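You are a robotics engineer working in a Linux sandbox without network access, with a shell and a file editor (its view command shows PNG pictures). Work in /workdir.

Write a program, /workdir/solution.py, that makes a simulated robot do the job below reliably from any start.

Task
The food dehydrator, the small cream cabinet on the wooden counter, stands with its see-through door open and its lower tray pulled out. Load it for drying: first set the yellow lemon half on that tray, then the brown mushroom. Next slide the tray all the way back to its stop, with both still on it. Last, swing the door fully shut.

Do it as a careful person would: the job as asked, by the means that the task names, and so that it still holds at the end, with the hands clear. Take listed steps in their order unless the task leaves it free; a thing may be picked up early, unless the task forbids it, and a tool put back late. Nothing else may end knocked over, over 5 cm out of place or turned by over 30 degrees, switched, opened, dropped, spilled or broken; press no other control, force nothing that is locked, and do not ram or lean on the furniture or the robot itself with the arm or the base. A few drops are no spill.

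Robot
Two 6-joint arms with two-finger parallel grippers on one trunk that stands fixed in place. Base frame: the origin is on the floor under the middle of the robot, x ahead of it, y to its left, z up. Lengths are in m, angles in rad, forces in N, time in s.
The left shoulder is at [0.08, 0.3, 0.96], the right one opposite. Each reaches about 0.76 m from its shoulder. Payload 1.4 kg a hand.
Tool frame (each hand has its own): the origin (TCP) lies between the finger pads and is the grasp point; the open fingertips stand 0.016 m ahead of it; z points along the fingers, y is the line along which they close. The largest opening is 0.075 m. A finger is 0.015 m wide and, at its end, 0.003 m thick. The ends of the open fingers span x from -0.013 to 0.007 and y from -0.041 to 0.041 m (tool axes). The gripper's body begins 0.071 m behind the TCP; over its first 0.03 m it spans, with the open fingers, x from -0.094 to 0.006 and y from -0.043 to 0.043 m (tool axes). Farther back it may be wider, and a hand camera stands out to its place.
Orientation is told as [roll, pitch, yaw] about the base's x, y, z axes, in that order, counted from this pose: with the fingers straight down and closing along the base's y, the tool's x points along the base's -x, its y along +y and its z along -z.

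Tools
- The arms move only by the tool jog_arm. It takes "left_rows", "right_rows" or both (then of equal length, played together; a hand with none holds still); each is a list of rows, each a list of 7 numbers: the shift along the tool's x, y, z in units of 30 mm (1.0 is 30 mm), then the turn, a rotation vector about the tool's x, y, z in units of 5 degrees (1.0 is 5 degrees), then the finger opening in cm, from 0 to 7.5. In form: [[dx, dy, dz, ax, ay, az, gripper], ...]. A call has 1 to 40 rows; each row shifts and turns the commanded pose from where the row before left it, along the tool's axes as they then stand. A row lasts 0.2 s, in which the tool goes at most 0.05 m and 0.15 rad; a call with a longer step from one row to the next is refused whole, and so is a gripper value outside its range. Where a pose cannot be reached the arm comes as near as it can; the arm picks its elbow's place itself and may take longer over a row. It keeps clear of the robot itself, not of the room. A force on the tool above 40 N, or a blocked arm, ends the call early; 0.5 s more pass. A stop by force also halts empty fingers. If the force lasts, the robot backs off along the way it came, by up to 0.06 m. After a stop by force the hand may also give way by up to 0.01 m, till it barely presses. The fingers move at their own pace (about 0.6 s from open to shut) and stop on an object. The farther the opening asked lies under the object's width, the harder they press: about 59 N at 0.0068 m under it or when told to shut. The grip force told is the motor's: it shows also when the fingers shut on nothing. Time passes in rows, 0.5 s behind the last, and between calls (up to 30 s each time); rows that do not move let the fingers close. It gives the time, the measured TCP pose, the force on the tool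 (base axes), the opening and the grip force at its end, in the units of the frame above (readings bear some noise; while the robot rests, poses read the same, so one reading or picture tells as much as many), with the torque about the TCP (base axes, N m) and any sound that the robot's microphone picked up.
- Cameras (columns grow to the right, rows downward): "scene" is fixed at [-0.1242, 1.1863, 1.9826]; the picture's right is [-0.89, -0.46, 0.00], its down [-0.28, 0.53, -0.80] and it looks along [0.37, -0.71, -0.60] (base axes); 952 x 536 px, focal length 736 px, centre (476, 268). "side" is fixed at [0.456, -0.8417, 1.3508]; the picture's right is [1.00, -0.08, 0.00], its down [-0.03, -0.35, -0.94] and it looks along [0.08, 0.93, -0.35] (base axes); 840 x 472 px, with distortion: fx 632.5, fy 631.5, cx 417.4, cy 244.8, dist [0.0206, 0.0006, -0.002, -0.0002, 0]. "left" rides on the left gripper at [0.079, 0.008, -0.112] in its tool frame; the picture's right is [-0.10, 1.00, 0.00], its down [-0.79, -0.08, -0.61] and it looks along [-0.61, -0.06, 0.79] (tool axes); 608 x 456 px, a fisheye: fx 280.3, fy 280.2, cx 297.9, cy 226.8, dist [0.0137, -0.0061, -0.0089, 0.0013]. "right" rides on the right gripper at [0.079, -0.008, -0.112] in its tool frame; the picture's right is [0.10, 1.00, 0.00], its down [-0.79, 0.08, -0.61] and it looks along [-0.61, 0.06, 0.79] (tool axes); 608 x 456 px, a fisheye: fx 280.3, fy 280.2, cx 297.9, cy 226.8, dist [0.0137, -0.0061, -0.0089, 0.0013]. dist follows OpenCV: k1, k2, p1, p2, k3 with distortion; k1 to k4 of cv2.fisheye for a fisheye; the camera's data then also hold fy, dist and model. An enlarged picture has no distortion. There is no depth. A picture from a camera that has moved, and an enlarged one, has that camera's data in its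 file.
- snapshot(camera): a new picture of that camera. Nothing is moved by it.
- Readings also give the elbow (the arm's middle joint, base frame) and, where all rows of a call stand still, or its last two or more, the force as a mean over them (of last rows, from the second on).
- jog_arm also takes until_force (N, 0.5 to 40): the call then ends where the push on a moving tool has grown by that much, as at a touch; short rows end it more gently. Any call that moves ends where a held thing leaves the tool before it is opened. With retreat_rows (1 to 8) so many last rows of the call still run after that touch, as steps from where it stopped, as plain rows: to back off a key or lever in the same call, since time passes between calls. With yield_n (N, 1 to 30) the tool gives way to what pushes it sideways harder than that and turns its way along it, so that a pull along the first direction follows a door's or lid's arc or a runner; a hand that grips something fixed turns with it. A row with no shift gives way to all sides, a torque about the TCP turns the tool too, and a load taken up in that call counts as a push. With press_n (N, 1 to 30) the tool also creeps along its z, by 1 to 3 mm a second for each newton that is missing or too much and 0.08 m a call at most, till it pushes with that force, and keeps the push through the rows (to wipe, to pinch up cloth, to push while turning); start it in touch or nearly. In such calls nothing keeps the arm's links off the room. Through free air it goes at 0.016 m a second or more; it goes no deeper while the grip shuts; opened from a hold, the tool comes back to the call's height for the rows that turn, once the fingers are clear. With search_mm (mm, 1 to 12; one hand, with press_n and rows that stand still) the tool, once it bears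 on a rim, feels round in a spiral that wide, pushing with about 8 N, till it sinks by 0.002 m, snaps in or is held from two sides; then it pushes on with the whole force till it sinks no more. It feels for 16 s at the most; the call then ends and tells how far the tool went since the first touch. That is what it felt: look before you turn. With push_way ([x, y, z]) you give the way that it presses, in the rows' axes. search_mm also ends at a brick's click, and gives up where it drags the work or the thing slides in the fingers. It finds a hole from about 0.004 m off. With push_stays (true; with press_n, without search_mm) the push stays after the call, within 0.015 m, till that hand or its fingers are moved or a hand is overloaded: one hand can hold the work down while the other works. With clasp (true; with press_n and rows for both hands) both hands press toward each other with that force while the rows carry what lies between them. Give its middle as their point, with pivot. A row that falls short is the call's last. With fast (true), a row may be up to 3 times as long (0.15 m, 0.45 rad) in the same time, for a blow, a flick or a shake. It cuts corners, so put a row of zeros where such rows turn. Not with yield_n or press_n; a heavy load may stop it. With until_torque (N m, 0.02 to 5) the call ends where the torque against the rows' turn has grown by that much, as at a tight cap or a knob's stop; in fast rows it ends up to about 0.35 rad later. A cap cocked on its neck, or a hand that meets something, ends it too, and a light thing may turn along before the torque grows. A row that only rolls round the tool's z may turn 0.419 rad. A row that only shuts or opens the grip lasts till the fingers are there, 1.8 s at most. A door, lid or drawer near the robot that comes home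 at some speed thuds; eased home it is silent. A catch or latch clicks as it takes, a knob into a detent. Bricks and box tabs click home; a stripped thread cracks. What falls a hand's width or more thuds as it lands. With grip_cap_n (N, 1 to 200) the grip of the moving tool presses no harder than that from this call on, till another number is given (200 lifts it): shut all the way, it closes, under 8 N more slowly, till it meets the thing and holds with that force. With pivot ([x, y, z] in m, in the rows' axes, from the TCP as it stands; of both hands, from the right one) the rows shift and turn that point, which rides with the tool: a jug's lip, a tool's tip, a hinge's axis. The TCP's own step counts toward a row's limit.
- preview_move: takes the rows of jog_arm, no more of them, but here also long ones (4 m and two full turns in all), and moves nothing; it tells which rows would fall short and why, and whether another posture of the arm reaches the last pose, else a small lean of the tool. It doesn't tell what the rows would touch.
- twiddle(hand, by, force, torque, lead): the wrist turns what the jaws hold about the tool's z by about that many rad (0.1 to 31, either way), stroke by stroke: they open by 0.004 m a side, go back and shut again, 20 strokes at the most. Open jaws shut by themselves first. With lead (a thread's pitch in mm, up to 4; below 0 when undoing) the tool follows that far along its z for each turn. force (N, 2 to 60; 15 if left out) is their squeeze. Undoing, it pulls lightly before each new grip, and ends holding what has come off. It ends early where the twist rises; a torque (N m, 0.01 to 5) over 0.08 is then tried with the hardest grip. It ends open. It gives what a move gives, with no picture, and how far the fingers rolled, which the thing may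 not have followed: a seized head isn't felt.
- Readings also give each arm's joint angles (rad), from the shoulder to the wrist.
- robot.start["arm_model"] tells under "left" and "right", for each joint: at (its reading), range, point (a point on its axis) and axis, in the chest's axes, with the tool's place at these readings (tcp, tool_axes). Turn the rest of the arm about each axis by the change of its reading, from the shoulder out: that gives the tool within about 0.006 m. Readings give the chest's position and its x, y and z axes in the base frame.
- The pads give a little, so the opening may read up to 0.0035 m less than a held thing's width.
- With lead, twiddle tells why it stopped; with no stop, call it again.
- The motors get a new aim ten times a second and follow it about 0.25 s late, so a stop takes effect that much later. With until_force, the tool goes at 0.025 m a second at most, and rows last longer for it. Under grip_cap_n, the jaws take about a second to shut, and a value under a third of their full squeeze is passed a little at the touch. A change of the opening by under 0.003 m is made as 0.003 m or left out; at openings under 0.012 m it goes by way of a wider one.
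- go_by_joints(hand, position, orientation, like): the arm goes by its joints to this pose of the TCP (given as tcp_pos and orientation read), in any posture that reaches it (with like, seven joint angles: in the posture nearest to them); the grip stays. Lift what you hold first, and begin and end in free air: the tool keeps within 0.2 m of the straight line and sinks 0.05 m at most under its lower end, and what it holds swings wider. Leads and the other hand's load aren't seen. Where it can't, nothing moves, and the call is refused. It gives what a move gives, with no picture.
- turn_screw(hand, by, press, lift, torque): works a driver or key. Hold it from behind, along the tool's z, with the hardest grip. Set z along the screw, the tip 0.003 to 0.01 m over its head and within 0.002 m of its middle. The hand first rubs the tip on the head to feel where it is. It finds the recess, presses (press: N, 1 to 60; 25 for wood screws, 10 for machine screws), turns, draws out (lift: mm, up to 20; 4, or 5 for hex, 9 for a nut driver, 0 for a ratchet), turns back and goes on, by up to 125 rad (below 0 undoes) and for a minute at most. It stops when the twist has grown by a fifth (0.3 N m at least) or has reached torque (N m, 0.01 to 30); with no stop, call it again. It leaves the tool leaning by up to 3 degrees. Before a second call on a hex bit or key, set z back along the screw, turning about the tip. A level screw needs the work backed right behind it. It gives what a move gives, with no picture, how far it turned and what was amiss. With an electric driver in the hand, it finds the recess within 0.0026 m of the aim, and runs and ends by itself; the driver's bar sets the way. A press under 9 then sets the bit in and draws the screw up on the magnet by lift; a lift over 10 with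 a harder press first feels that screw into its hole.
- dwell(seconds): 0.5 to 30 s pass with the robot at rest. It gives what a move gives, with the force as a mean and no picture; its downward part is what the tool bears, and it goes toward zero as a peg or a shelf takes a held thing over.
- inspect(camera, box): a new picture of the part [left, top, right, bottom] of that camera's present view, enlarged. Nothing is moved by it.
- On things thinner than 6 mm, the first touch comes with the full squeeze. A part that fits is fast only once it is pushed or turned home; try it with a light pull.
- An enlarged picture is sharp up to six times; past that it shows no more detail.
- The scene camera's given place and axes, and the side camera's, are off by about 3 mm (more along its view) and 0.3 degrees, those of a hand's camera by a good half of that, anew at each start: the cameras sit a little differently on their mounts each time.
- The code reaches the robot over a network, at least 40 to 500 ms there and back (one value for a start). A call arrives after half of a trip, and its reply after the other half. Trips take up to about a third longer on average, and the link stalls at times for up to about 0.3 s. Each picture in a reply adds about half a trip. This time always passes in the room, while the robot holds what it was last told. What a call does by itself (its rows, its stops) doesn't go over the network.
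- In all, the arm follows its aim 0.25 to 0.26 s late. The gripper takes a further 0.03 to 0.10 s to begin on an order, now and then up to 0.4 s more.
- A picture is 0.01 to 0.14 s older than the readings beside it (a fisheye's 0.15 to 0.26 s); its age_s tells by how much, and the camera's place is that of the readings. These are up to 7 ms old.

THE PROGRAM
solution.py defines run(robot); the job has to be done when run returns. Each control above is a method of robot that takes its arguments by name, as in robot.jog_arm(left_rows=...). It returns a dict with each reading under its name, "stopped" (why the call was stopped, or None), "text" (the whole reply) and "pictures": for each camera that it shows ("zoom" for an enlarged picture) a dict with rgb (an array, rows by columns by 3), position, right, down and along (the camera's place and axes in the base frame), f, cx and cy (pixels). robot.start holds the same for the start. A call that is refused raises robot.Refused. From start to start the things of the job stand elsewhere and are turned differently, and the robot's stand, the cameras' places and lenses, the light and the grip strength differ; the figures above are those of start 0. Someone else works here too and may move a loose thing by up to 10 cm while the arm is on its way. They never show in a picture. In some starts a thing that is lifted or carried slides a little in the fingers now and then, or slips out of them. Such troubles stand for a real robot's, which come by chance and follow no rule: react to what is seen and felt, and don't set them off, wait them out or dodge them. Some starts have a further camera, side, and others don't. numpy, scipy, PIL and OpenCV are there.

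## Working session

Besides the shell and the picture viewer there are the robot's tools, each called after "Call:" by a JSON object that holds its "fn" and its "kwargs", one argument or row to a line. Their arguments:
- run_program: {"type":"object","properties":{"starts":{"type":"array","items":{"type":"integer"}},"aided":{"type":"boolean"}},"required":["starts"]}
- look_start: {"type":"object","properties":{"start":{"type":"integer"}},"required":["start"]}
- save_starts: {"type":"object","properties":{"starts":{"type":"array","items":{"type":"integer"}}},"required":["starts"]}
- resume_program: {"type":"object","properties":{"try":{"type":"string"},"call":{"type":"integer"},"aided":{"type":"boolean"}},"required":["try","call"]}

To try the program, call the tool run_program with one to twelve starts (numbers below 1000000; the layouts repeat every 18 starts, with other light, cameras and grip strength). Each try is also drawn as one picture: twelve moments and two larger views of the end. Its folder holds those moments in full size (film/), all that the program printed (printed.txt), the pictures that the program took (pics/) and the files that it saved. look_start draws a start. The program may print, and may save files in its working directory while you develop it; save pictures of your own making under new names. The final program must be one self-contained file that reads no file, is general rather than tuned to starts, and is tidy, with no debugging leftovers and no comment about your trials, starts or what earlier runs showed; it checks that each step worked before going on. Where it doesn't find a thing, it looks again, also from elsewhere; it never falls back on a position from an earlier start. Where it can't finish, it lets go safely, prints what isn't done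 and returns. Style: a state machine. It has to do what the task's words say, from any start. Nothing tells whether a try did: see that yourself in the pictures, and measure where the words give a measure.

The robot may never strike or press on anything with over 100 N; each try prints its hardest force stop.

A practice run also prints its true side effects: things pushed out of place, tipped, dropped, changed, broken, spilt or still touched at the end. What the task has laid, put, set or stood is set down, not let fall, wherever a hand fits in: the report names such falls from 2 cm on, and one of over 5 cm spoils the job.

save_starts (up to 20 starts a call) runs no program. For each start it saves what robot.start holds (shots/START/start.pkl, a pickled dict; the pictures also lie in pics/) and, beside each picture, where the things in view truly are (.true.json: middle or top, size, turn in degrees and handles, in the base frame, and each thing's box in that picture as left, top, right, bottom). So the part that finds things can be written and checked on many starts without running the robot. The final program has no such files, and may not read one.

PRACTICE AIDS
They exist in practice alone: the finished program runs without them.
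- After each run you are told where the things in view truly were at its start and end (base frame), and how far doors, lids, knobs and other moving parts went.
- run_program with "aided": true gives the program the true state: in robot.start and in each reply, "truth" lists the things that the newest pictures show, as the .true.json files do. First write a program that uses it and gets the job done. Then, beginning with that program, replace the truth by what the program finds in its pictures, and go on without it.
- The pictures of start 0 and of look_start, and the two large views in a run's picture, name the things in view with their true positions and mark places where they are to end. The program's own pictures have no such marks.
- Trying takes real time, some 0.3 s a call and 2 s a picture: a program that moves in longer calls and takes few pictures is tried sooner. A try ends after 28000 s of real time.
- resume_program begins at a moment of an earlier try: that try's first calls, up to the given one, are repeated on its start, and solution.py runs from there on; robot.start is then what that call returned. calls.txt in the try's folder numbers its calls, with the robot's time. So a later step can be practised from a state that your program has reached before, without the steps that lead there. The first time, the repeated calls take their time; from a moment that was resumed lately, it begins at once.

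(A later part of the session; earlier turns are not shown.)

Call:
{"fn": "run_program", "kwargs": {
  "starts": [12,9],
  "aided": true
}}

```text
start 12: the program ran to its end; ended at 66 s after 43 calls; force stops 0; side effects: none; picture: runs/004_start12/film.png
truly, at the start (base frame, m): lemon half middle [0.553, -0.293, 0.915], turned -136.0 degrees; lower dehydrator tray mesh top [0.69, 0.03, 0.943], turned -90.0 degrees; mushroom middle [0.683, -0.318, 0.922], turned 95.0 degrees; lower dehydrator tray middle [0.687, 0.03, 0.943], slid to 0.16 (shut 0.0, open 0.17); dehydrator door middle [0.576, 0.211, 1.0], turned to 108.0 degrees (shut 0.0, open 110.0); tumble dryer start button middle [0.501, 0.415, 0.76], slid to -0.0 (shut 0.0, open 0.002); empty ginger ale can middle [0.6, -0.49, 0.944], turned -90.0 degrees; tumble dryer power button middle [0.501, 0.52, 0.76], slid to -0.0 (shut 0.0, open 0.002); empty lemonade can middle [0.61, -0.575, 0.944], turned -90.0 degrees; tumble dryer program dial middle [0.493, 0.675, 0.776], turned to 0.0 degrees (shut 0.0, open 315.0)
truly, at the end (base frame, m): lemon half middle [0.553, -0.293, 0.915], turned -136.0 degrees; lower dehydrator tray mesh top [0.69, 0.03, 0.943], turned -90.0 degrees; mushroom middle [0.683, -0.318, 0.922], turned 95.0 degrees; lower dehydrator tray middle [0.687, 0.03, 0.943], slid to 0.16 (shut 0.0, open 0.17); dehydrator door middle [0.576, 0.211, 1.0], turned to 108.0 degrees (shut 0.0, open 110.0); dehydrator dial middle [0.709, -0.06, 1.13], turned to 0.0 degrees (shut 0.0, open 180.0); empty ginger ale can middle [0.6, -0.49, 0.944], turned -90.0 degrees; upper dehydrator tray middle [0.847, 0.03, 1.018], slid to 0.0 (shut 0.0, open 0.17); tumble dryer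 power button middle [0.501, 0.52, 0.76], slid to -0.0 (shut 0.0, open 0.002); food dehydrator middle [0.85, 0.03, 1.03], turned -90.0 degrees; empty lemonade can middle [0.61, -0.575, 0.944], turned -90.0 degrees; food dehydrator cord middle [1.049, -0.112, 0.933]; clothes peg jaw middle [0.781, -0.288, 0.517], turned to -0.0 degrees (shut 0.0, open 14.0); tumble dryer program dial middle [0.493, 0.675, 0.776], turned to 0.0 degrees (shut 0.0, open 315.0); peg basket middle [0.815, -0.23, 0.53], turned -90.0 degrees; clothes peg middle [0.781, -0.287, 0.507], turned -45.0 degrees
truly, parts that move: lower dehydrator tray slides from 0 (shut) to 170 (open) mm: 160 at the start, 160 to 160 on the way, 160 at the end; dehydrator door turns from 0 (shut) to 110 (open) degrees: 108 at the start, 108 to 108 on the way, 108 at the end; tumble dryer start button slides from 0 (shut) to 2 (open) mm: -0 at the start, -0 to -0 on the way, -0 at the end; tumble dryer power button slides from 0 (shut) to 2 (open) mm: -0 at the start, -0 to -0 on the way, -0 at the end; tumble dryer program dial turns from 0 (shut) to 315 (open) degrees: 0 at the start, 0 to 0 on the way, 0 at the end; dehydrator dial turns from 0 (shut) to 180 (open) degrees: 0 at the start, 0 to 0 on the way, 0 at the end; upper dehydrator tray slides from 0 (shut) to 170 (open) mm: 0 at the start, 0 to 0 on the way, 0 at the end; can crusher lever turns from 0 (shut) to 104 (open) degrees: -0 at the start, -0 to -0 on the way, -0 at the end
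survey True innov [-1.3 -1.3  1.3] [ 0.2 -0.1  0.3] off [-1.3 -1.3  1.3] j [-0.1 -0.2 -0.1  0.1 -0.4 -0.1]
b True innov [-1.2 -1.2 -1.8] [-0.3  0.3 -0.1] off [-2.3 -2.7 -0.2] j [-0.1 -0.1  0.1  0.3 -0.2 -0.1]
c True innov [ 0.6 -1.5 -0.7] [-0.6  0.2  0.1] off [-0.9 -4.  -1.1] j [-0.3 -0.3  0.2  0.8 -0.5 -0.6]
d True innov [-1.4  1.5  0.4] [ 0.5 -0.3  0.7] off [-3.3 -2.5 -1.4] j [-0.5 -0.2  0.5 -0.  -1.4 -0.5]
low True innov [ 2.6  2.8 -2.2] [ 0.4 -0.4 -0.6] off [-0.2  0.1 -3.2] j [-0.   0.2  0.7 -1.2 -0.6  0.3]
   62 z 42.0 tilt 62.4 F [-2.2, -0.7, 1.4] 0.08;   62 z 41.4 tilt 62.6 F [-2.2, -1.0, 1.5] 0.09;   62 z 38.8 tilt 62.7 F [-0.6, 0.2, 1.4] 0.08;   62 z 35.6 tilt 62.7 F [0.9, -0.2, 2.4] 0.06;   62 z 32.7 tilt 62.8 F [-0.2, 0.0, 2.3] 0.05;   62 z 30.8 tilt 62.8 F [0.7, 0.0, 3.4] 0.55;   62 z 30.7 tilt 62.8 F [1.4, 0.5, 4.4] 0.82;   62 z 30.6 tilt 62.9 F [1.9, 1.3, 6.2] 1.13;   62 z 30.5 tilt 62.9 F [2.7, -0.6, 8.5] 1.41;
down True innov [ 0.3 -0.1  1. ] [-0.  -0.1 -0.1] off [-0.1  0.  -2.1] j [-0.   0.1  0.7 -1.2 -0.4  0.3]
low True innov [-1.1  1.3  1.5] [-0.2  0.5  0.2] off [ 1.4  1.8 -1.2] j [ 0.1 -0.5  1.3 -0.7 -0.3  0.3]
   35 z 16.8 tilt 33.4 F [2.9, 0.4, -1.3] 0.05;   35 z 16.6 tilt 33.8 F [5.8, 2.2, 1.5] 0.08;   35 z 16.4 tilt 34.2 F [7.5, 1.6, 2.0] 0.05;   35 z 16.2 tilt 34.3 F [5.9, 1.4, 3.1] 0.04;   35 z 16.1 tilt 34.4 F [6.8, 1.4, 3.4] 0.08;   35 z 15.8 tilt 34.6 F [6.1, 1.0, 3.6] 0.06;   35 z 15.6 tilt 34.8 F [6.3, 1.3, 4.8] 0.06;   35 z 15.4 tilt 35.0 F [5.1, 1.5, 4.9] 0.11;   35 z 14.9 tilt 35.2 F [5.6, 0.4, 6.4] 0.08;
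down True innov [-0.1  0.1  1. ] [ 0.1 -0.  -0.1] off [ 0.5  1.7 -0.5] j [ 0.2 -0.5  1.2 -0.6 -0.3  0.4]

start 9: the program ran to its end; ended at 68 s after 39 calls; force stops 0; side effects: none; picture: runs/004_start9/film.png
truly, at the start (base frame, m): lemon half middle [0.624, -0.323, 0.915], turned 114.0 degrees; lower dehydrator tray mesh top [0.64, 0.08, 0.943], turned -90.0 degrees; mushroom middle [0.478, -0.344, 0.922], turned 34.0 degrees; lower dehydrator tray middle [0.637, 0.08, 0.943], slid to 0.16 (shut 0.0, open 0.17); dehydrator door middle [0.526, 0.261, 1.0], turned to 108.0 degrees (shut 0.0, open 110.0); empty ginger ale can middle [0.55, -0.428, 0.944], turned -90.0 degrees; tumble dryer start button middle [0.451, 0.465, 0.76], slid to -0.0 (shut 0.0, open 0.002); empty lemonade can middle [0.56, -0.513, 0.944], turned -90.0 degrees; tumble dryer power button middle [0.451, 0.57, 0.76], slid to -0.0 (shut 0.0, open 0.002)
truly, at the end (base frame, m): lemon half middle [0.624, -0.323, 0.915], turned 114.0 degrees; lower dehydrator tray mesh top [0.64, 0.08, 0.943], turned -90.0 degrees; mushroom middle [0.478, -0.344, 0.922], turned 34.0 degrees; lower dehydrator tray middle [0.637, 0.08, 0.943], slid to 0.16 (shut 0.0, open 0.17); dehydrator door middle [0.526, 0.261, 1.0], turned to 108.0 degrees (shut 0.0, open 110.0); dehydrator dial middle [0.659, -0.01, 1.13], turned to 0.0 degrees (shut 0.0, open 180.0); tumble dryer start button middle [0.451, 0.465, 0.76], slid to -0.0 (shut 0.0, open 0.002); empty ginger ale can middle [0.55, -0.428, 0.944], turned -90.0 degrees; upper dehydrator tray middle [0.797, 0.08, 1.018], slid to 0.0 (shut 0.0, open 0.17); food dehydrator middle [0.8, 0.08, 1.03], turned -90.0 degrees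; tumble dryer power button middle [0.451, 0.57, 0.76], slid to -0.0 (shut 0.0, open 0.002); empty lemonade can middle [0.56, -0.513, 0.944], turned -90.0 degrees; food dehydrator cord middle [0.999, -0.062, 0.933]; clothes peg jaw middle [0.7, -0.197, 0.517], turned to -0.0 degrees (shut 0.0, open 14.0); clothes peg jaw middle [0.731, -0.238, 0.517], turned to -0.0 degrees (shut 0.0, open 14.0); peg basket middle [0.765, -0.18, 0.53], turned -90.0 degrees
truly, parts that move: lower dehydrator tray slides from 0 (shut) to 170 (open) mm: 160 at the start, 160 to 160 on the way, 160 at the end; dehydrator door turns from 0 (shut) to 110 (open) degrees: 108 at the start, 108 to 108 on the way, 108 at the end; tumble dryer start button slides from 0 (shut) to 2 (open) mm: -0 at the start, -0 to -0 on the way, -0 at the end; tumble dryer power button slides from 0 (shut) to 2 (open) mm: -0 at the start, -0 to -0 on the way, -0 at the end; dehydrator dial turns from 0 (shut) to 180 (open) degrees: 0 at the start, 0 to 0 on the way, 0 at the end; upper dehydrator tray slides from 0 (shut) to 170 (open) mm: 0 at the start, 0 to 0 on the way, 0 at the end; can crusher lever turns from 0 (shut) to 104 (open) degrees: -0 at the start, -0 to -0 on the way, -0 at the end; clothes peg jaw turns from 0 (shut) to 14 (open) degrees: -0 at the start, -0 to -0 on the way, -0 at the end
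survey True innov [-3.1 -0.7  4.8] [ 0.9 -0.9 -1.8] off [-3.1 -0.7  4.8] j [-0.1 -0.5 -0.2 -0.2  0.8  1.6]
b True innov [-2.5 -0.5 -3. ] [-0.3  0.2 -0.1] off [-5.1 -0.8  3.2] j [ 0.2 -0.3  0.  -0.3  1.1  1.8]
c True innov [ 2.  -1.4 -0.5] [-0.2  0.1  0.3] off [-4.2 -3.4  2.4] j [-0.2 -0.4  0.2 -0.3  0.5  1.5]
d True innov [-2.8  1.4 -1.6] [0.3 0.2 0.7] off [-6.  -1.4  2.4] j [-0.3 -0.4  0.6 -0.7 -0.3  1.5]
low True innov [ 3.   2.6 -1.8] [ 0.3 -0.7 -0.6] off [-3.1  1.8 -0.4] j [ 0.2  0.1  0.9 -2.2  0.5  2.1]
   62 z 45.1 tilt 63.1 F [0.6, 0.9, 0.7] 0.02;   62 z 45.2 tilt 63.2 F [0.1, 0.8, 1.1] 0.08;   62 z 45.5 tilt 63.6 F [-0.7, 0.5, 1.9] 0.07;   62 z 43.7 tilt 63.7 F [-0.2, 0.7, 2.1] 0.07;   62 z 41.0 tilt 63.7 F [0.0, 0.4, 1.7] 0.07;   62 z 37.7 tilt 63.7 F [0.5, -0.5, 1.6] 0.06;   62 z 34.3 tilt 63.7 F [0.1, 0.2, 1.9] 0.08;   62 z 32.9 tilt 63.8 F [2.0, 0.9, 3.5] 0.78;   62 z 32.8 tilt 63.8 F [2.2, 1.4, 6.2] 1.04;
down True innov [0.2 0.4 1. ] [ 0.1 -0.1 -0.1] off [-3.2  2.1  0.8] j [ 0.2  0.   0.9 -2.3  0.6  2.2]
low True innov [-2.2  0.1  2.7] [-0.4  0.5  0. ] off [-1.6  3.2  0.8] j [ 0.4 -0.7  1.3 -1.4  0.9  2.1]
   35 z 32.0 tilt 34.4 F [2.2, 0.6, 2.2] 0.04;   35 z 23.6 tilt 33.8 F [2.8, 1.3, 1.4] 0.04;   35 z 22.7 tilt 34.0 F [4.4, 1.1, 2.0] 0.05;   35 z 17.6 tilt 33.8 F [3.6, 1.5, 1.4] 0.09;   35 z 16.4 tilt 34.1 F [4.8, 1.2, 1.6] -0.06;   35 z 16.2 tilt 34.2 F [6.9, 2.2, 3.5] -0.02;   35 z 16.0 tilt 34.4 F [3.9, 1.4, 3.8] 0.01;   35 z 15.7 tilt 34.6 F [6.1, 2.1, 4.8] -0.01;   35 z 15.6 tilt 34.6 F [6.3, 3.1, 6.8] -0.03;
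down True innov [-0.3 -0.3  1. ] [-0.  0. -0.] off [-2.2  2.8  1.7] j [ 0.4 -0.8  1.3 -1.2  0.9  2.1]
```

```bash
cd /workdir/dev && ls -la . src && cat mk.sh && wc -l src/*.py && cat src/00_head.py src/10_arm.py
```

```text
.:
total 28324
drwxr-xr-x 3 agent agent    4096 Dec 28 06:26 .
drwxr-xr-x 7 agent agent    4096 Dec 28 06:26 ..
-rw-r--r-- 1 agent agent   48810 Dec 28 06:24 _sol.py
-rw-r--r-- 1 agent agent 2092613 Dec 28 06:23 a.png
-rw-r--r-- 1 agent agent    1939 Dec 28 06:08 base.py
-rw-r--r-- 1 agent agent     786 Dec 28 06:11 cam.py
-rw-r--r-- 1 agent agent    2410 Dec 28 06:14 fitdims.py
-rw-r--r-- 1 agent agent    1652 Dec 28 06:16 lib.py
-rw-r--r-- 1 agent agent 4698653 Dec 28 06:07 m_scene0.png
-rw-r--r-- 1 agent agent 4678474 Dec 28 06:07 m_scene1.png
-rw-r--r-- 1 agent agent 4542724 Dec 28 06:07 m_scene2.png
-rw-r--r-- 1 agent agent 4125507 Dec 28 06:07 m_side0.png
-rw-r--r-- 1 agent agent 4366852 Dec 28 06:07 m_side1.png
-rw-r--r-- 1 agent agent 4350368 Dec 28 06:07 m_side2.png
-rwxr-xr-x 1 agent agent     200 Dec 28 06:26 mk.sh
-rw-r--r-- 1 agent agent     515 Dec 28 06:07 mont.py
drwxr-xr-x 2 agent agent    4096 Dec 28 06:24 src
-rw-r--r-- 1 agent agent     780 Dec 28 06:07 summ.py
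-rw-r--r-- 1 agent agent     631 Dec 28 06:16 t_cab.py
-rw-r--r-- 1 agent agent     703 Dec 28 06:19 t_col.py
-rw-r--r-- 1 agent agent     986 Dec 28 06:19 t_col2.py
-rw-r--r-- 1 agent agent    1026 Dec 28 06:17 t_hand.py
-rw-r--r-- 1 agent agent    1032 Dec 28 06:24 t_plan.py
-rw-r--r-- 1 agent agent     542 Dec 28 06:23 t_room.py
-rw-r--r-- 1 agent agent    1168 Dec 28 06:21 t_things.py
-rw-r--r-- 1 agent agent    1785 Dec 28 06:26 x_touch.py

src:
total 72
drwxr-xr-x 2 agent agent 4096 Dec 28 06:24 .
drwxr-xr-x 3 agent agent 4096 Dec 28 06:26 ..
-rw-r--r-- 1 agent agent 6064 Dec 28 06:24 00_head.py
-rw-r--r-- 1 agent agent 4850 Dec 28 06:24 10_arm.py
-rw-r--r-- 1 agent agent 7232 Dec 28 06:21 20_view.py
-rw-r--r-- 1 agent agent 9885 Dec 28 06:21 30_cabinet.py
-rw-r--r-- 1 agent agent 7280 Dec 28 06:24 40_things.py
-rw-r--r-- 1 agent agent 4962 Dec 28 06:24 50_control.py
-rw-r--r-- 1 agent agent 8537 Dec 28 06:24 60_plan.py
#!/bin/bash
# mk.sh extra1.py ... : library + extras -> solution.py
cd /workdir/dev; cat src/[0-8]*.py "$@" > ../solution.py; python3 -m py_compile ../solution.py && echo built; rm -rf ../__pycache__
  160 src/00_head.py
   96 src/10_arm.py
  139 src/20_view.py
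  187 src/30_cabinet.py
  157 src/40_things.py
  107 src/50_control.py
  172 src/60_plan.py
 1018 total
"""Load the food dehydrator: lemon half, then mushroom, on the lower tray; tray in; door shut.

The fixed cameras find the cabinet, the food and what stands in the way. The motors' readings
miss the hand's true pose by millimetres and degrees, so every grasp, set-down and push is
aimed with the hand's own camera. The job itself is the state machine in class Job.

Cabinet frame: the origin is on the counter under the middle of the cabinet's front face,
X points into the cabinet, Y to the left as seen from the front, Z up. Lengths are in m.
"""
from dataclasses import dataclass, replace
from typing import Callable, NamedTuple

import cv2
import numpy as np
from scipy.linalg import block_diag
from scipy.spatial.transform import Rotation

# ------------------------------------------------------------------ sizes of things

COUNTER_HEIGHT = 0.90
COUNTER_AHEAD, COUNTER_BESIDE = 0.225, 0.225    # its top runs on this far before the cabinet and left of its middle
CABINET_DEPTH, CABINET_HALF_WIDTH, CABINET_HEIGHT = 0.26, 0.14, 0.26
CABINET_WALL, CAVITY_TOP = 0.01, 0.19
TRAY_DEPTH, TRAY_HALF_WIDTH = 0.216, 0.124
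TRAY_BOTTOM, TRAY_MESH, TRAY_RIM = 0.040, 0.043, 0.050
TRAY_HOME = 0.022                   # X of a tray's front rim when it is at its stop
TRAY_TRAVEL = 0.17
TRAY_SPACING = 0.075                # the upper tray lies this much higher
TAB_DEPTH, TAB_HALF_WIDTH, TAB_BOTTOM = 0.02, 0.03, 0.045
HINGE = np.array([-0.007, 0.138, 0.0])
DOOR_WIDTH, DOOR_TOP, DOOR_HALF_THICKNESS = 0.276, 0.195, 0.003
DOOR_WIDEST = np.radians(110)
HANDLE_RADIUS, HANDLE_STANDOFF = 0.254, 0.036

UP = np.array([0.0, 0.0, 1.0])


# ------------------------------------------------------------------ geometry

FINGERS_DOWN = np.diag([-1.0, 1.0, -1.0])


def unit(v):
    return v / (np.linalg.norm(v, axis=-1, keepdims=True) + 1e-12)


def turn(rotvec):
    return Rotation.from_rotvec(rotvec).as_matrix()


def rotvec(matrix):
    return Rotation.from_matrix(matrix).as_rotvec()


def heading(yaw):
    yaw = np.asarray(yaw, float)
    return np.stack([np.cos(yaw), np.sin(yaw), np.zeros_like(yaw)], -1)


def tool_axes(yaw, tilt, roll=0.0):
    """Tool axes with the fingers raised by `tilt` from straight down toward the heading `yaw`."""
    yaw, tilt, roll = np.broadcast_arrays(yaw, tilt, roll)
    angles = np.stack([yaw, -tilt, -roll], -1).reshape(-1, 3)
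    axes = Rotation.from_euler("ZYZ", angles).as_matrix() @ FINGERS_DOWN
    return axes.reshape(yaw.shape + (3, 3))


@dataclass(frozen=True)
class Box:
    """A box from `low` to `high` in a frame that stands at `origin`, turned by `yaw`."""
    origin: np.ndarray
    yaw: float
    low: tuple
    high: tuple

    def local(self, points):
        return (points - self.origin) @ turn(UP * self.yaw)

    def distance(self, points):
        p = self.local(points)
        out = np.maximum(np.array(self.low) - p, p - np.array(self.high))
        return np.linalg.norm(np.maximum(out, 0), axis=-1) + np.minimum(out.max(-1), 0)

    def hides(self, eye, points):
        """Whether the box lies between the eye and each of the points."""
        start = self.local(eye)
        way = self.local(points) - start + 1e-12
        a = (np.array(self.low) + 5e-4 - start) / way
        b = (np.array(self.high) - 5e-4 - start) / way
        enter, leave = np.minimum(a, b).max(-1), np.maximum(a, b).min(-1)
        return (enter < leave) & (enter < 1) & (leave > 0)


@dataclass(frozen=True)
class Post:
    """An upright cylinder that stands at `foot`."""
    foot: np.ndarray
    radius: float
    height: float

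    def distance(self, points):
        p = points - self.foot
        side = np.hypot(p[..., 0], p[..., 1]) - self.radius
        end = np.maximum(p[..., 2] - self.height, -p[..., 2])
        return np.hypot(np.maximum(side, 0), np.maximum(end, 0)) + np.minimum(np.maximum(side, end), 0)


@dataclass(frozen=True)
class Cabinet:
    """Where the dehydrator stands, how far its lower tray is out and its door is open."""
    origin: np.ndarray
    yaw: float = 0.0
    tray_out: float = TRAY_TRAVEL
    door_angle: float = DOOR_WIDEST

    @property
    def axes(self):
        return turn(UP * self.yaw)

    @property
    def tray_front(self):
        return TRAY_HOME - self.tray_out

    def point(self, local):
        return self.origin + np.asarray(local) @ self.axes.T

    def local(self, points):
        return (points - self.origin) @ self.axes

    def box(self, low, high):
        return Box(self.origin, self.yaw, low, high)

    def shell(self):
        d, w, t = CABINET_DEPTH, CABINET_HALF_WIDTH, CABINET_WALL
        return [self.box((0, -w, CAVITY_TOP), (d, w, CABINET_HEIGHT)),
                self.box((0, -w, 0), (d, t - w, CAVITY_TOP + t)),
                self.box((0, w - t, 0), (d, w, CAVITY_TOP + t)),
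                self.box((d - t, -w, 0), (d, w, CAVITY_TOP + t))]

    def tray(self, upper=False):
        """The tray's plate and its tab."""
        x, z = (TRAY_HOME, TRAY_SPACING) if upper else (self.tray_front, 0.0)
        return [self.box((x, -TRAY_HALF_WIDTH, z + TRAY_BOTTOM), (x + TRAY_DEPTH, TRAY_HALF_WIDTH, z + TRAY_RIM)),
                self.box((x - TAB_DEPTH, -TAB_HALF_WIDTH, z + TAB_BOTTOM), (x, TAB_HALF_WIDTH, z + TRAY_RIM))]

    def door(self):
        """The pane and its handle, in a frame whose -Y runs along the door and -X out of it."""
        hinge, yaw, t = self.point(HINGE), self.yaw - self.door_angle, DOOR_HALF_THICKNESS
        return [Box(hinge, yaw, (-t, -DOOR_WIDTH, 0.003), (t, 0, DOOR_TOP)),
                Box(hinge, yaw, (-HANDLE_STANDOFF, -HANDLE_RADIUS - 0.006, 0.055), (0, 0.006 - HANDLE_RADIUS, 0.145))]

    def dial(self):
        return self.box((-0.024, -0.11, 0.21), (0, -0.07, 0.25))

    def counter(self):
        return self.box((-COUNTER_AHEAD, -2.0, -1.0), (0.5, COUNTER_BESIDE, 0.0))

    def off_limits(self):
        """The room past the counter's end, where other furniture stands."""
        return [self.box((-0.25, 0.35, -1.0), (0.5, 2.0, -0.03)), self.box((-0.17, 0.40, -0.03), (0.5, 2.0, 0.22))]


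# ------------------------------------------------------------------ the arm's reach and bulk

SHOULDER_OFFSET, UPPER_ARM, FOREARM, WRIST_LINK = 0.02, 0.264, 0.2522, 0.0741
ELBOW_STRAIGHT = 0.2402             # the elbow's reading with the arm stretched
WRIST_IN_TOOL = np.array([-0.0443, 0.0, -0.166])
FINGERTIP = np.array([-0.003, 0.0, 0.016])
WIDE_OPEN = 0.075

# Balls (x, y, z, radius) in the tool frame; a finger's y counts from its inner face.
FINGER_BALLS = np.array([
    [0.002, 0.002, 0.013, 0.003], [-0.008, 0.002, 0.013, 0.003],
    [0.003, 0.003, 0.000, 0.004], [-0.011, 0.003, 0.000, 0.004],
    [0.003, 0.006, -0.017, 0.006], [-0.017, 0.005, -0.017, 0.006],
    [0.003, 0.010, -0.036, 0.010], [-0.027, 0.008, -0.036, 0.009],
    [0.002, 0.018, -0.058, 0.013], [-0.025, 0.016, -0.058, 0.013],
    [-0.050, 0.008, -0.060, 0.010], [-0.075, 0.005, -0.063, 0.009]])
BODY_BALLS = np.array(
    [[x, y, -0.083, 0.014] for x in (-0.082, -0.056, -0.03, -0.005) for y in (-0.032, 0.0, 0.032)]
    + [[-0.044, 0.0, z, 0.031] for z in (-0.115, -0.14, -0.165, -0.19)])
CAMERA_BALLS = np.array([[x, 0.0, -0.123, 0.007] for x in (0.0, 0.02, 0.04, 0.06)]
                        + [[0.085, 0.0, -0.120, 0.017]])


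def finger_balls(opening):
    one = FINGER_BALLS + [0, opening / 2, 0, 0]
    return np.vstack([one, one * [1, -1, 1, 1]])


class Posture(NamedTuple):
    spare: np.ndarray               # reach in hand (m); below 0 where the pose can't be taken
    shoulder: np.ndarray
    elbow: np.ndarray
    knuckle: np.ndarray
    wrist: np.ndarray
    sideways: np.ndarray            # axis of the shoulder, elbow and knuckle
    across: np.ndarray              # axis of the wrist's swing


class Kinematics:
    """Closed-form reach of one arm, for many tool poses at once."""

    def __init__(self, start, hand):
        model = start["arm_model"][hand]
        chest = np.array(start["chest position"])
        points = np.array(model["point"])
        self.base = chest + [points[0, 0], points[0, 1], points[1, 2]]
        self.limits = np.array(model["range"])[[1, 3, 4, 5, 6]]

    def solve(self, tcp, axes):
        wrist = tcp + axes @ WRIST_IN_TOOL
        outward = unit((wrist - self.base) * [1, 1, 0])
        sideways = np.cross(UP, outward)
        x, y, z = axes[..., 0], axes[..., 1], axes[..., 2]
        swing = np.sum(z * sideways, -1)
        link = unit(z - swing[..., None] * sideways)
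        across = np.cross(sideways, link)
        knuckle = wrist - WRIST_LINK * link
        shoulder = self.base + SHOULDER_OFFSET * outward
        length = np.linalg.norm(knuckle - shoulder, axis=-1)

        def inner(a, b, c):
            return np.arccos(np.clip((a * a + b * b - c * c) / (2 * a * b), -1, 1))

        def from_upright(v):
            return np.arctan2(np.sum(v * outward, -1), v[..., 2])

        lean = from_upright(knuckle - shoulder) - inner(UPPER_ARM, length, FOREARM)
        bend = np.pi - inner(UPPER_ARM, FOREARM, length) + ELBOW_STRAIGHT
        pitch = (from_upright(link) - lean - bend + np.pi) % (2 * np.pi) - np.pi
        roll = np.arctan2(np.sum(y * across, -1), np.sum(x * across, -1))
        joints = np.stack([lean, bend, pitch, np.pi / 2 + np.arcsin(np.clip(swing, -1, 1)), roll], -1)
        room = np.minimum(joints - self.limits[:, 0], self.limits[:, 1] - joints).min(-1)
        spare = np.minimum(UPPER_ARM + FOREARM - length, 0.15 * room)
        elbow = shoulder + UPPER_ARM * (np.sin(lean)[..., None] * outward + np.cos(lean)[..., None] * UP)
        return Posture(spare, shoulder, elbow, knuckle, wrist, sideways, across)

    def balls(self, tcp, axes, opening):
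        """Centres and radii of the balls that stand for the fingers, the hand and the arm, in that order."""
        hand = np.vstack([finger_balls(opening), BODY_BALLS, CAMERA_BALLS])
        at = self.solve(tcp, axes)
        links = [at.wrist - 0.072 * at.across, at.knuckle, at.elbow]
        links += [at.elbow + k * (at.knuckle - at.elbow) for k in (0.2, 0.4, 0.6, 0.8)]
        links += [at.shoulder + k * (at.elbow - at.shoulder) for k in (0.2, 0.5, 0.8)]
        placed = tcp[..., None, :] + hand[:, :3] @ np.swapaxes(axes, -1, -2)
        return (np.concatenate([placed, np.stack(links, -2)], -2),
                np.concatenate([hand[:, 3], [0.042, 0.045, 0.06] + [0.05] * 7]))

    def effect(self, tcp, axes):
        """How small errors of the six joints and of the arm's stand turn (rows 0-2) and shift the tool."""
        at = self.solve(tcp, axes)
        joints = [(UP, self.base), (at.sideways, at.shoulder), (at.sideways, at.elbow),
                  (at.sideways, at.knuckle), (at.across, at.wrist), (axes[:, 2], at.wrist)]
        columns = [np.concatenate([axis, np.cross(axis, tcp - point)]) for axis, point in joints]
        return np.hstack([np.array(columns).T, np.eye(6)[:, 3:]])
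```

```bash
cd /workdir/dev && cat src/20_view.py src/30_cabinet.py
```

```text
# ------------------------------------------------------------------ pictures

EDGE_DIRECTIONS = 8


class View:
    """One picture with its camera.

    `colour` holds brightness, warmth and redness as logarithms, so that shade changes only the
    first; `blocked` marks the pixels that show the robot itself.
    """

    def __init__(self, picture):
        self.picture = picture
        self.eye = np.array(picture["position"], float)
        self.axes = np.stack([picture["right"], picture["down"], picture["along"]], 1).astype(float)
        self.focal = np.array([picture["f"], picture.get("fy", picture["f"])], float)
        self.centre = np.array([picture["cx"], picture["cy"]], float) - 0.5
        self.model = picture.get("model")
        self.height, self.width = picture["rgb"].shape[:2]
        self.blocked = np.zeros((self.height, self.width), np.uint8)
        light = np.log(cv2.GaussianBlur(picture["rgb"].astype(np.float32), (0, 0), 0.9) + 8.0)
        red, green, blue = cv2.split(light)
        self.colour = cv2.merge([(red + green + blue) / 3, red - blue, red - green - (red - blue) / 3])
        weighted = self.colour * np.float32([1.0, 1.0, 3.0])
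        self.slope = [cv2.Sobel(weighted, cv2.CV_32F, dx, 1 - dx, ksize=3, scale=1 / 8) for dx in (1, 0)]
        self.maps = {}
        if self.model == "fisheye":
            v, u = np.mgrid[:self.height, :self.width]
            self.blocked[np.hypot(u - self.centre[0], v - self.centre[1]) > 1.1 * self.focal[0]] = 1

    def pixels(self, local):
        """Pixel positions of points given in the camera's own axes."""
        x, y, z = local[..., 0], local[..., 1], local[..., 2]
        k = self.picture.get("dist")
        if self.model == "fisheye":
            r = np.hypot(x, y) + 1e-12
            t = np.arctan2(r, z)
            q = np.minimum(t * t, 2.0)
            scale = t * (1 + q * (k[0] + q * (k[1] + q * (k[2] + q * k[3])))) / r
            a, b = x * scale, y * scale
        else:
            z = np.maximum(z, 1e-3)
            a, b = x / z, y / z
            if self.model == "radial":
                q = np.minimum(a * a + b * b, 2.0)
                scale = 1 + q * (k[0] + q * (k[1] + q * k[4]))
                a, b = (a * scale + 2 * k[2] * a * b + k[3] * (q + 2 * a * a),
                        b * scale + 2 * k[3] * a * b + k[2] * (q + 2 * b * b))
        return np.stack([a, b], -1) * self.focal + self.centre

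    def project(self, points):
        return self.pixels((points - self.eye) @ self.axes)

    def size_of(self, length, point):
        """How many pixels a length takes up at this point."""
        offset = point - self.eye
        depth = np.linalg.norm(offset, axis=-1) if self.model == "fisheye" else offset @ self.axes[:, 2]
        return self.focal[0] * length / np.maximum(depth, 1e-3)

    def index(self, uv):
        u = np.clip(np.rint(uv[..., 0]), 0, self.width - 1).astype(int)
        v = np.clip(np.rint(uv[..., 1]), 0, self.height - 1).astype(int)
        return v, u

    def shows(self, uv):
        inside = (uv[..., 0] > 2) & (uv[..., 0] < self.width - 3) & (uv[..., 1] > 2) & (uv[..., 1] < self.height - 3)
        return inside & (self.blocked[self.index(uv)] == 0)

    def block(self, centres, radii, margin):
        """Mark what the balls cover in the picture."""
        for centre, radius in zip(centres, radii):
            if (centre - self.eye) @ self.axes[:, 2] > radius:
                u, v = np.clip(self.project(centre), -1e4, 1e4)
                cv2.circle(self.blocked, (int(u), int(v)), int(self.size_of(radius + margin, centre)), 1, -1)

    def contrast(self, uv, normal):
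        """The change of colour per pixel across an edge with this normal."""
        grid = uv.reshape(-1, 1, 2).astype(np.float32)
        grid = np.concatenate([grid, np.zeros((-len(grid) % 256, 1, 2), np.float32)]).reshape(-1, 256, 2)
        dx, dy = (cv2.remap(s, grid, None, cv2.INTER_LINEAR).reshape(-1, 3)[:uv.size // 2].reshape(uv.shape[:-1] + (3,))
                  for s in self.slope)
        return np.linalg.norm(dx * normal[..., :1] + dy * normal[..., 1:], axis=-1)

    def edge_maps(self, reach):
        """For each direction, how surely an edge runs that way within about `reach` pixels."""
        if reach not in self.maps:
            if 0 not in self.maps:
                self.maps[0] = [self.thin_edges(k * np.pi / EDGE_DIRECTIONS) for k in range(EDGE_DIRECTIONS)]
            disc = cv2.getStructuringElement(cv2.MORPH_ELLIPSE, (2 * int(reach / 2 + 0.5) + 1,) * 2)
            self.maps[reach] = np.stack([cv2.GaussianBlur(cv2.dilate(m, disc), (0, 0), reach / 2)
                                         for m in self.maps[0]])
        return self.maps[reach]

    def thin_edges(self, angle):
        c, s = float(np.cos(angle)), float(np.sin(angle))
        across = np.linalg.norm(self.slope[0] * c + self.slope[1] * s, axis=-1)
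        along = np.linalg.norm(self.slope[1] * c - self.slope[0] * s, axis=-1)
        strength = np.maximum(across - 1.5 * along - 0.004, 0)
        return (strength / (strength + 0.025) * (1 - self.blocked)).astype(np.float32)

    def edge_score(self, uv, normal, reach):
        direction = np.rint(np.arctan2(normal[..., 1], normal[..., 0]) * EDGE_DIRECTIONS / np.pi)
        return self.edge_maps(reach)[(direction.astype(int) % EDGE_DIRECTIONS, *self.index(uv))]

    def nearest_edges(self, uv, normal, reach):
        """Along each normal: the offset (pixels) of the likeliest edge, and how clear it is."""
        steps = np.arange(-np.ceil(reach) - 1, np.ceil(reach) + 1.1, 0.5)
        line = uv[:, None] + steps[:, None] * normal[:, None]
        profile = self.contrast(line, normal[:, None])
        before, here, after = profile[:, :-2], profile[:, 1:-1], profile[:, 2:]
        clear = np.where((here >= before) & (here > after), here / (here + 0.04), 0) * self.shows(line[:, 1:-1])
        best = np.argmax(clear * np.exp(-0.5 * (steps[1:-1] / reach) ** 2), 1)
        pick = np.arange(len(uv)), best
        bend = np.minimum(before[pick] - 2 * here[pick] + after[pick], -1e-9)
        return steps[1:-1][best] + 0.25 * np.clip((before[pick] - after[pick]) / bend, -1, 1), clear[pick]


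def image_normals(view, points, tangents):
    uv = view.project(points)
    way = unit(view.project(points + 1e-3 * tangents) - uv)
    return uv, np.stack([way[..., 1], -way[..., 0]], -1)


def hand_view(picture, tcp, axes, opening):
    """A hand camera's picture, with the gripper marked."""
    view = View(picture)
    g = opening / 2
    finger = np.array([[0.008, g - 0.001, 0.017], [-0.014, g - 0.001, 0.017], [0.008, g + 0.005, 0.017],
                       [0.008, g + 0.028, -0.057], [0.008, g - 0.001, -0.07], [0.008, g + 0.028, -0.068],
                       [-0.05, g - 0.001, -0.05], [-0.085, g + 0.012, -0.06]])
    body = np.array([[x, y, z] for x in (-0.094, 0.008) for y in (-0.052, 0.052) for z in (-0.06, -0.2)])
    for corners in (finger, finger * [1, -1, 1], body):
        uv = view.project(tcp + corners @ axes.T)
        cv2.fillConvexPoly(view.blocked, cv2.convexHull(np.rint(uv).astype(np.int32)), 1)
    view.blocked = cv2.dilate(view.blocked, np.ones((7, 7), np.uint8))
    return view


# ------------------------------------------------------------------ finding the cabinet

def box_edges(box, eye, spacing, outline_only):
    """Points and tangents along the box's edges that face the eye."""
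    low, high, seen_from = np.array(box.low), np.array(box.high), box.local(eye)
    axes = turn(UP * box.yaw)
    points, tangents = [], []
    for k in range(3):
        i, j = (k + 1) % 3, (k + 2) % 3
        count = max(1, round((high[k] - low[k]) / spacing))
        for a, faces_a in ((low[i], seen_from[i] < low[i]), (high[i], seen_from[i] > high[i])):
            for b, faces_b in ((low[j], seen_from[j] < low[j]), (high[j], seen_from[j] > high[j])):
                if (faces_a != faces_b) if outline_only else (faces_a or faces_b):
                    p = np.empty((count, 3))
                    p[:, i], p[:, j] = a, b
                    p[:, k] = low[k] + (np.arange(count) + 0.5) / count * (high[k] - low[k])
                    points.append(box.origin + p @ axes.T)
                    tangents.append(np.tile(axes[:, k], (count, 1)))
    return np.vstack(points), np.vstack(tangents)


def cabinet_edges(cabinet, eye, spacing):
    """The cabinet's edges that can be seen from the eye: points, tangents, and which are the tray's."""
    d, w, t = CABINET_DEPTH, CABINET_HALF_WIDTH, CABINET_WALL
    seam, rounding = CAVITY_TOP + t, 0.003
    parts = []
    p, way = box_edges(cabinet.box((0, -w, 0), (d, w, seam)), eye, spacing, False)
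    parts.append((p, way, 0))
    head = cabinet.box((rounding, rounding - w, seam), (d - rounding, w - rounding, CABINET_HEIGHT - rounding))
    p, way = box_edges(head, eye, spacing, False)
    above = cabinet.local(p)[:, 2] > seam + 1e-3
    parts.append((p[above], way[above], 0))
    if cabinet.local(eye)[0] < 0:
        p, way = box_edges(cabinet.box((0, t - w, t), (1e-6, w - t, CAVITY_TOP)), eye, spacing, False)
        flat = np.abs(way @ cabinet.axes[:, 0]) < 0.5
        parts.append((p[flat], way[flat], 0))
    for upper in (False, True):
        plate, tab = cabinet.tray(upper)
        p, way = box_edges(plate, eye, spacing * 0.6, True)
        x = cabinet.local(p)[:, 0]
        keep = x < max(plate.low[0] + 1e-3, 0.0)
        parts.append((p[keep], way[keep], not upper))
        p, way = box_edges(tab, eye, spacing * 0.4, True)
        keep = cabinet.local(p)[:, 0] < tab.high[0] - 1e-3
        parts.append((p[keep], way[keep], not upper))
    points, tangents = np.vstack([p for p, _, _ in parts]), np.vstack([way for _, way, _ in parts])
    on_tray = np.concatenate([np.full(len(p), bool(flag)) for p, _, flag in parts])
    solids = [head] + cabinet.shell()[1:] + cabinet.tray() + cabinet.tray(True)
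    solids.append(cabinet.box((0, -w, CAVITY_TOP), (d, w, seam)))
    seen = ~np.any([solid.hides(eye, points) for solid in solids], 0)
    return points[seen], tangents[seen], on_tray[seen]


def mean_edge_score(view, uv, normal, reach):
    """Mean edge score over the last axis; points out of sight count as a little better than no edge."""
    score = np.where(view.shows(uv), view.edge_score(uv, normal, reach), 0.3)
    return score.mean(-1)


def search_cabinet(views, reach_from):
    """Try the cabinet's outline at every place on the counter that the arms could work at."""
    best = (-1.0, None)
    step = 0.012
    offsets = np.stack(np.meshgrid(np.arange(-4, 5) * step, np.arange(-4, 5) * step, [0.0]), -1).reshape(-1, 1, 3)
    for x in np.arange(0.5, 1.0, 9 * step):
        for y in np.arange(-0.45, 0.5, 9 * step):
            for yaw in np.radians([-16, -8, 0, 8, 16]):
                guess = Cabinet(np.array([reach_from[0] + x, reach_from[1] + y, COUNTER_HEIGHT]), yaw, TRAY_TRAVEL - 0.01)
                score = 0
                for view in views:
                    points, tangents, _ = cabinet_edges(guess, view.eye, 0.03)
                    uv, normal = image_normals(view, points + offsets, tangents)
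                    score = score + mean_edge_score(view, uv, normal, int(np.ceil(view.size_of(step * 0.7, guess.origin))))
                k = np.argmax(score)
                if score[k] > best[0]:
                    best = (score[k], replace(guess, origin=guess.origin + offsets[k, 0]))
    return best[1]


def fit_edges(shape_of, views, spread, widths, start=None):
    """Bring a model's edges onto those in the pictures.

    `shape_of(x)` gives, for each view, a function of the unknowns that places the model's edge
    points, and their tangents. The unknowns are `spread` (a matrix) times standard normal numbers.
    Returns the unknowns, their covariance and the share of the points that found their edge.
    """
    z = np.zeros(len(spread)) if start is None else np.linalg.solve(spread, start)
    for width in widths:
        targets, clear, shown = [], [], []
        for view, (place, tangents) in zip(views, shape_of(spread @ z)):
            uv, normal = image_normals(view, place(spread @ z), tangents)
            offset, quality = view.nearest_edges(uv, normal, width)
            targets.append((view, place, uv + offset[:, None] * normal, normal))
            clear.append(quality * view.shows(uv))
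            shown.append(view.shows(uv))
        clear, shown = np.concatenate(clear), np.concatenate(shown)

        def misses(y):
            return np.concatenate([np.sum((view.project(place(spread @ y)) - uv) * normal, -1)
                                   for view, place, uv, normal in targets])

        miss = misses(z)
        slope = np.stack([(misses(z + 1e-2 * e) - miss) / 1e-2 for e in np.eye(len(z))], 1)
        for _ in range(4):
            weight = clear / (1 + (miss / max(0.4 * width, 0.8)) ** 2) / max(0.5 * width, 1.5) ** 2
            stiffness = slope.T @ (weight[:, None] * slope) + np.eye(len(z))
            z = z - np.linalg.solve(stiffness, slope.T @ (weight * miss) + z)
            miss = misses(z)
    found = (np.abs(miss) < 1.5) & (clear > 0.25)
    return spread @ z, spread @ np.linalg.solve(stiffness, spread.T), found.sum() / max(shown.sum(), 20)


def refine_cabinet(views, guess):
    """Fit the cabinet's place and the tray's travel, allowing for each camera's own small error."""
    def cabinet_of(x):
        return replace(guess, origin=guess.origin + x[:3], yaw=guess.yaw + x[3], tray_out=guess.tray_out + x[4])

    def shape_of(now):
        cabinet, shapes = cabinet_of(now), []
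        for k, view in enumerate(views):
            points, tangents, on_tray = cabinet_edges(cabinet, view.eye, 0.012)

            def place(x, local=cabinet.local(points), on_tray=on_tray, eye=view.eye, k=5 + 6 * k):
                p = cabinet_of(x).point(local - np.outer(on_tray, [x[4] - now[4], 0, 0]))
                return eye + (p - eye) @ turn(x[k:k + 3]).T + x[k + 3:k + 6]
            shapes.append((place, tangents))
        return shapes

    spread = np.array([0.03, 0.03, 0.001, 0.1, 0.02] + ([np.radians(0.3)] * 3 + [0.004] * 3) * len(views))
    x, _, share = fit_edges(shape_of, views, np.diag(spread), (10, 7, 5, 3, 2, 2))
    return cabinet_of(x), share


def sight_cabinet(view, tcp, cabinet, effect, covariance, tray_spread):
    """Fit the cabinet's edges in a hand picture.

    The unknowns are the arm's errors, which have this covariance and turn the hand about the TCP
    and shift it as the matrix `effect` tells, and, last, a change of the tray's travel.
    """
    spread = block_diag(np.linalg.cholesky(covariance), tray_spread)
    count = len(spread)
    rng = np.random.default_rng(0)

    def edges(now, spacing):
        move = effect @ now[:-1]
        eye = tcp + move[3:] + turn(move[:3]) @ (view.eye - tcp)
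        points, tangents, on_tray = cabinet_edges(replace(cabinet, tray_out=cabinet.tray_out + now[-1]), eye, spacing)
        slide = np.outer(on_tray, -cabinet.axes[:, 0])

        def place(x, along=0.0):
            move = x[..., :-1] @ effect.T
            p = points + along * tangents + (x[..., -1, None, None] - now[-1]) * slide
            return tcp + (p - tcp - move[..., None, 3:]) @ turn(move[..., :3])
        return place, tangents @ turn(move[:3])

    place, _ = edges(np.zeros(count), 0.025)
    tries = rng.normal(size=(4000, count))
    for reach, scatter in ((10, 0.35), (7, 0.22), (5, 0.14), (3, 0.08)):
        uv = view.project(place(tries @ spread.T))
        way = view.project(place(tries @ spread.T, 1e-3)) - uv
        score = mean_edge_score(view, uv, np.stack([way[..., 1], -way[..., 0]], -1), reach)
        best = tries[np.argsort(0.002 * np.sum(tries ** 2, -1) - score)[:40]]
        tries = np.vstack([best, np.repeat(best, 30, 0) + rng.normal(size=(1200, count)) * scatter])
    fits = [fit_edges(lambda now: [edges(now, 0.01)], [view], spread, (7, 5, 3, 2, 2), spread @ start)
            for start in (np.zeros(count), *best[::10])]
    return max(fits, key=lambda fit: fit[2] - 0.003 * np.sum(np.linalg.solve(spread, fit[0]) ** 2))


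def door_angle_scores(views, cabinet, angles):
    """How well the door's rim and handle fit the pictures at each of these angles."""
    solids = cabinet.shell() + cabinet.tray()
    scores = []
    for angle in angles:
        pane, handle = replace(cabinet, door_angle=angle).door()
        bar = replace(handle, high=(handle.low[0] + 0.01, *handle.high[1:]))
        score = 0
        for view in views:
            parts = [box_edges(pane, view.eye, 0.012, True), box_edges(bar, view.eye, 0.005, True)]
            points, tangents = (np.vstack(column) for column in zip(*parts))
            moves = pane.local(points)[:, 1] < -0.04
            uv, normal = image_normals(view, points[moves], tangents[moves])
            seen = view.shows(uv) & ~np.any([solid.hides(view.eye, points[moves]) for solid in solids], 0)
            score += np.where(seen, view.edge_score(uv, normal, 2), 0.25).mean()
        scores.append(score / len(views))
    return np.array(scores)
```

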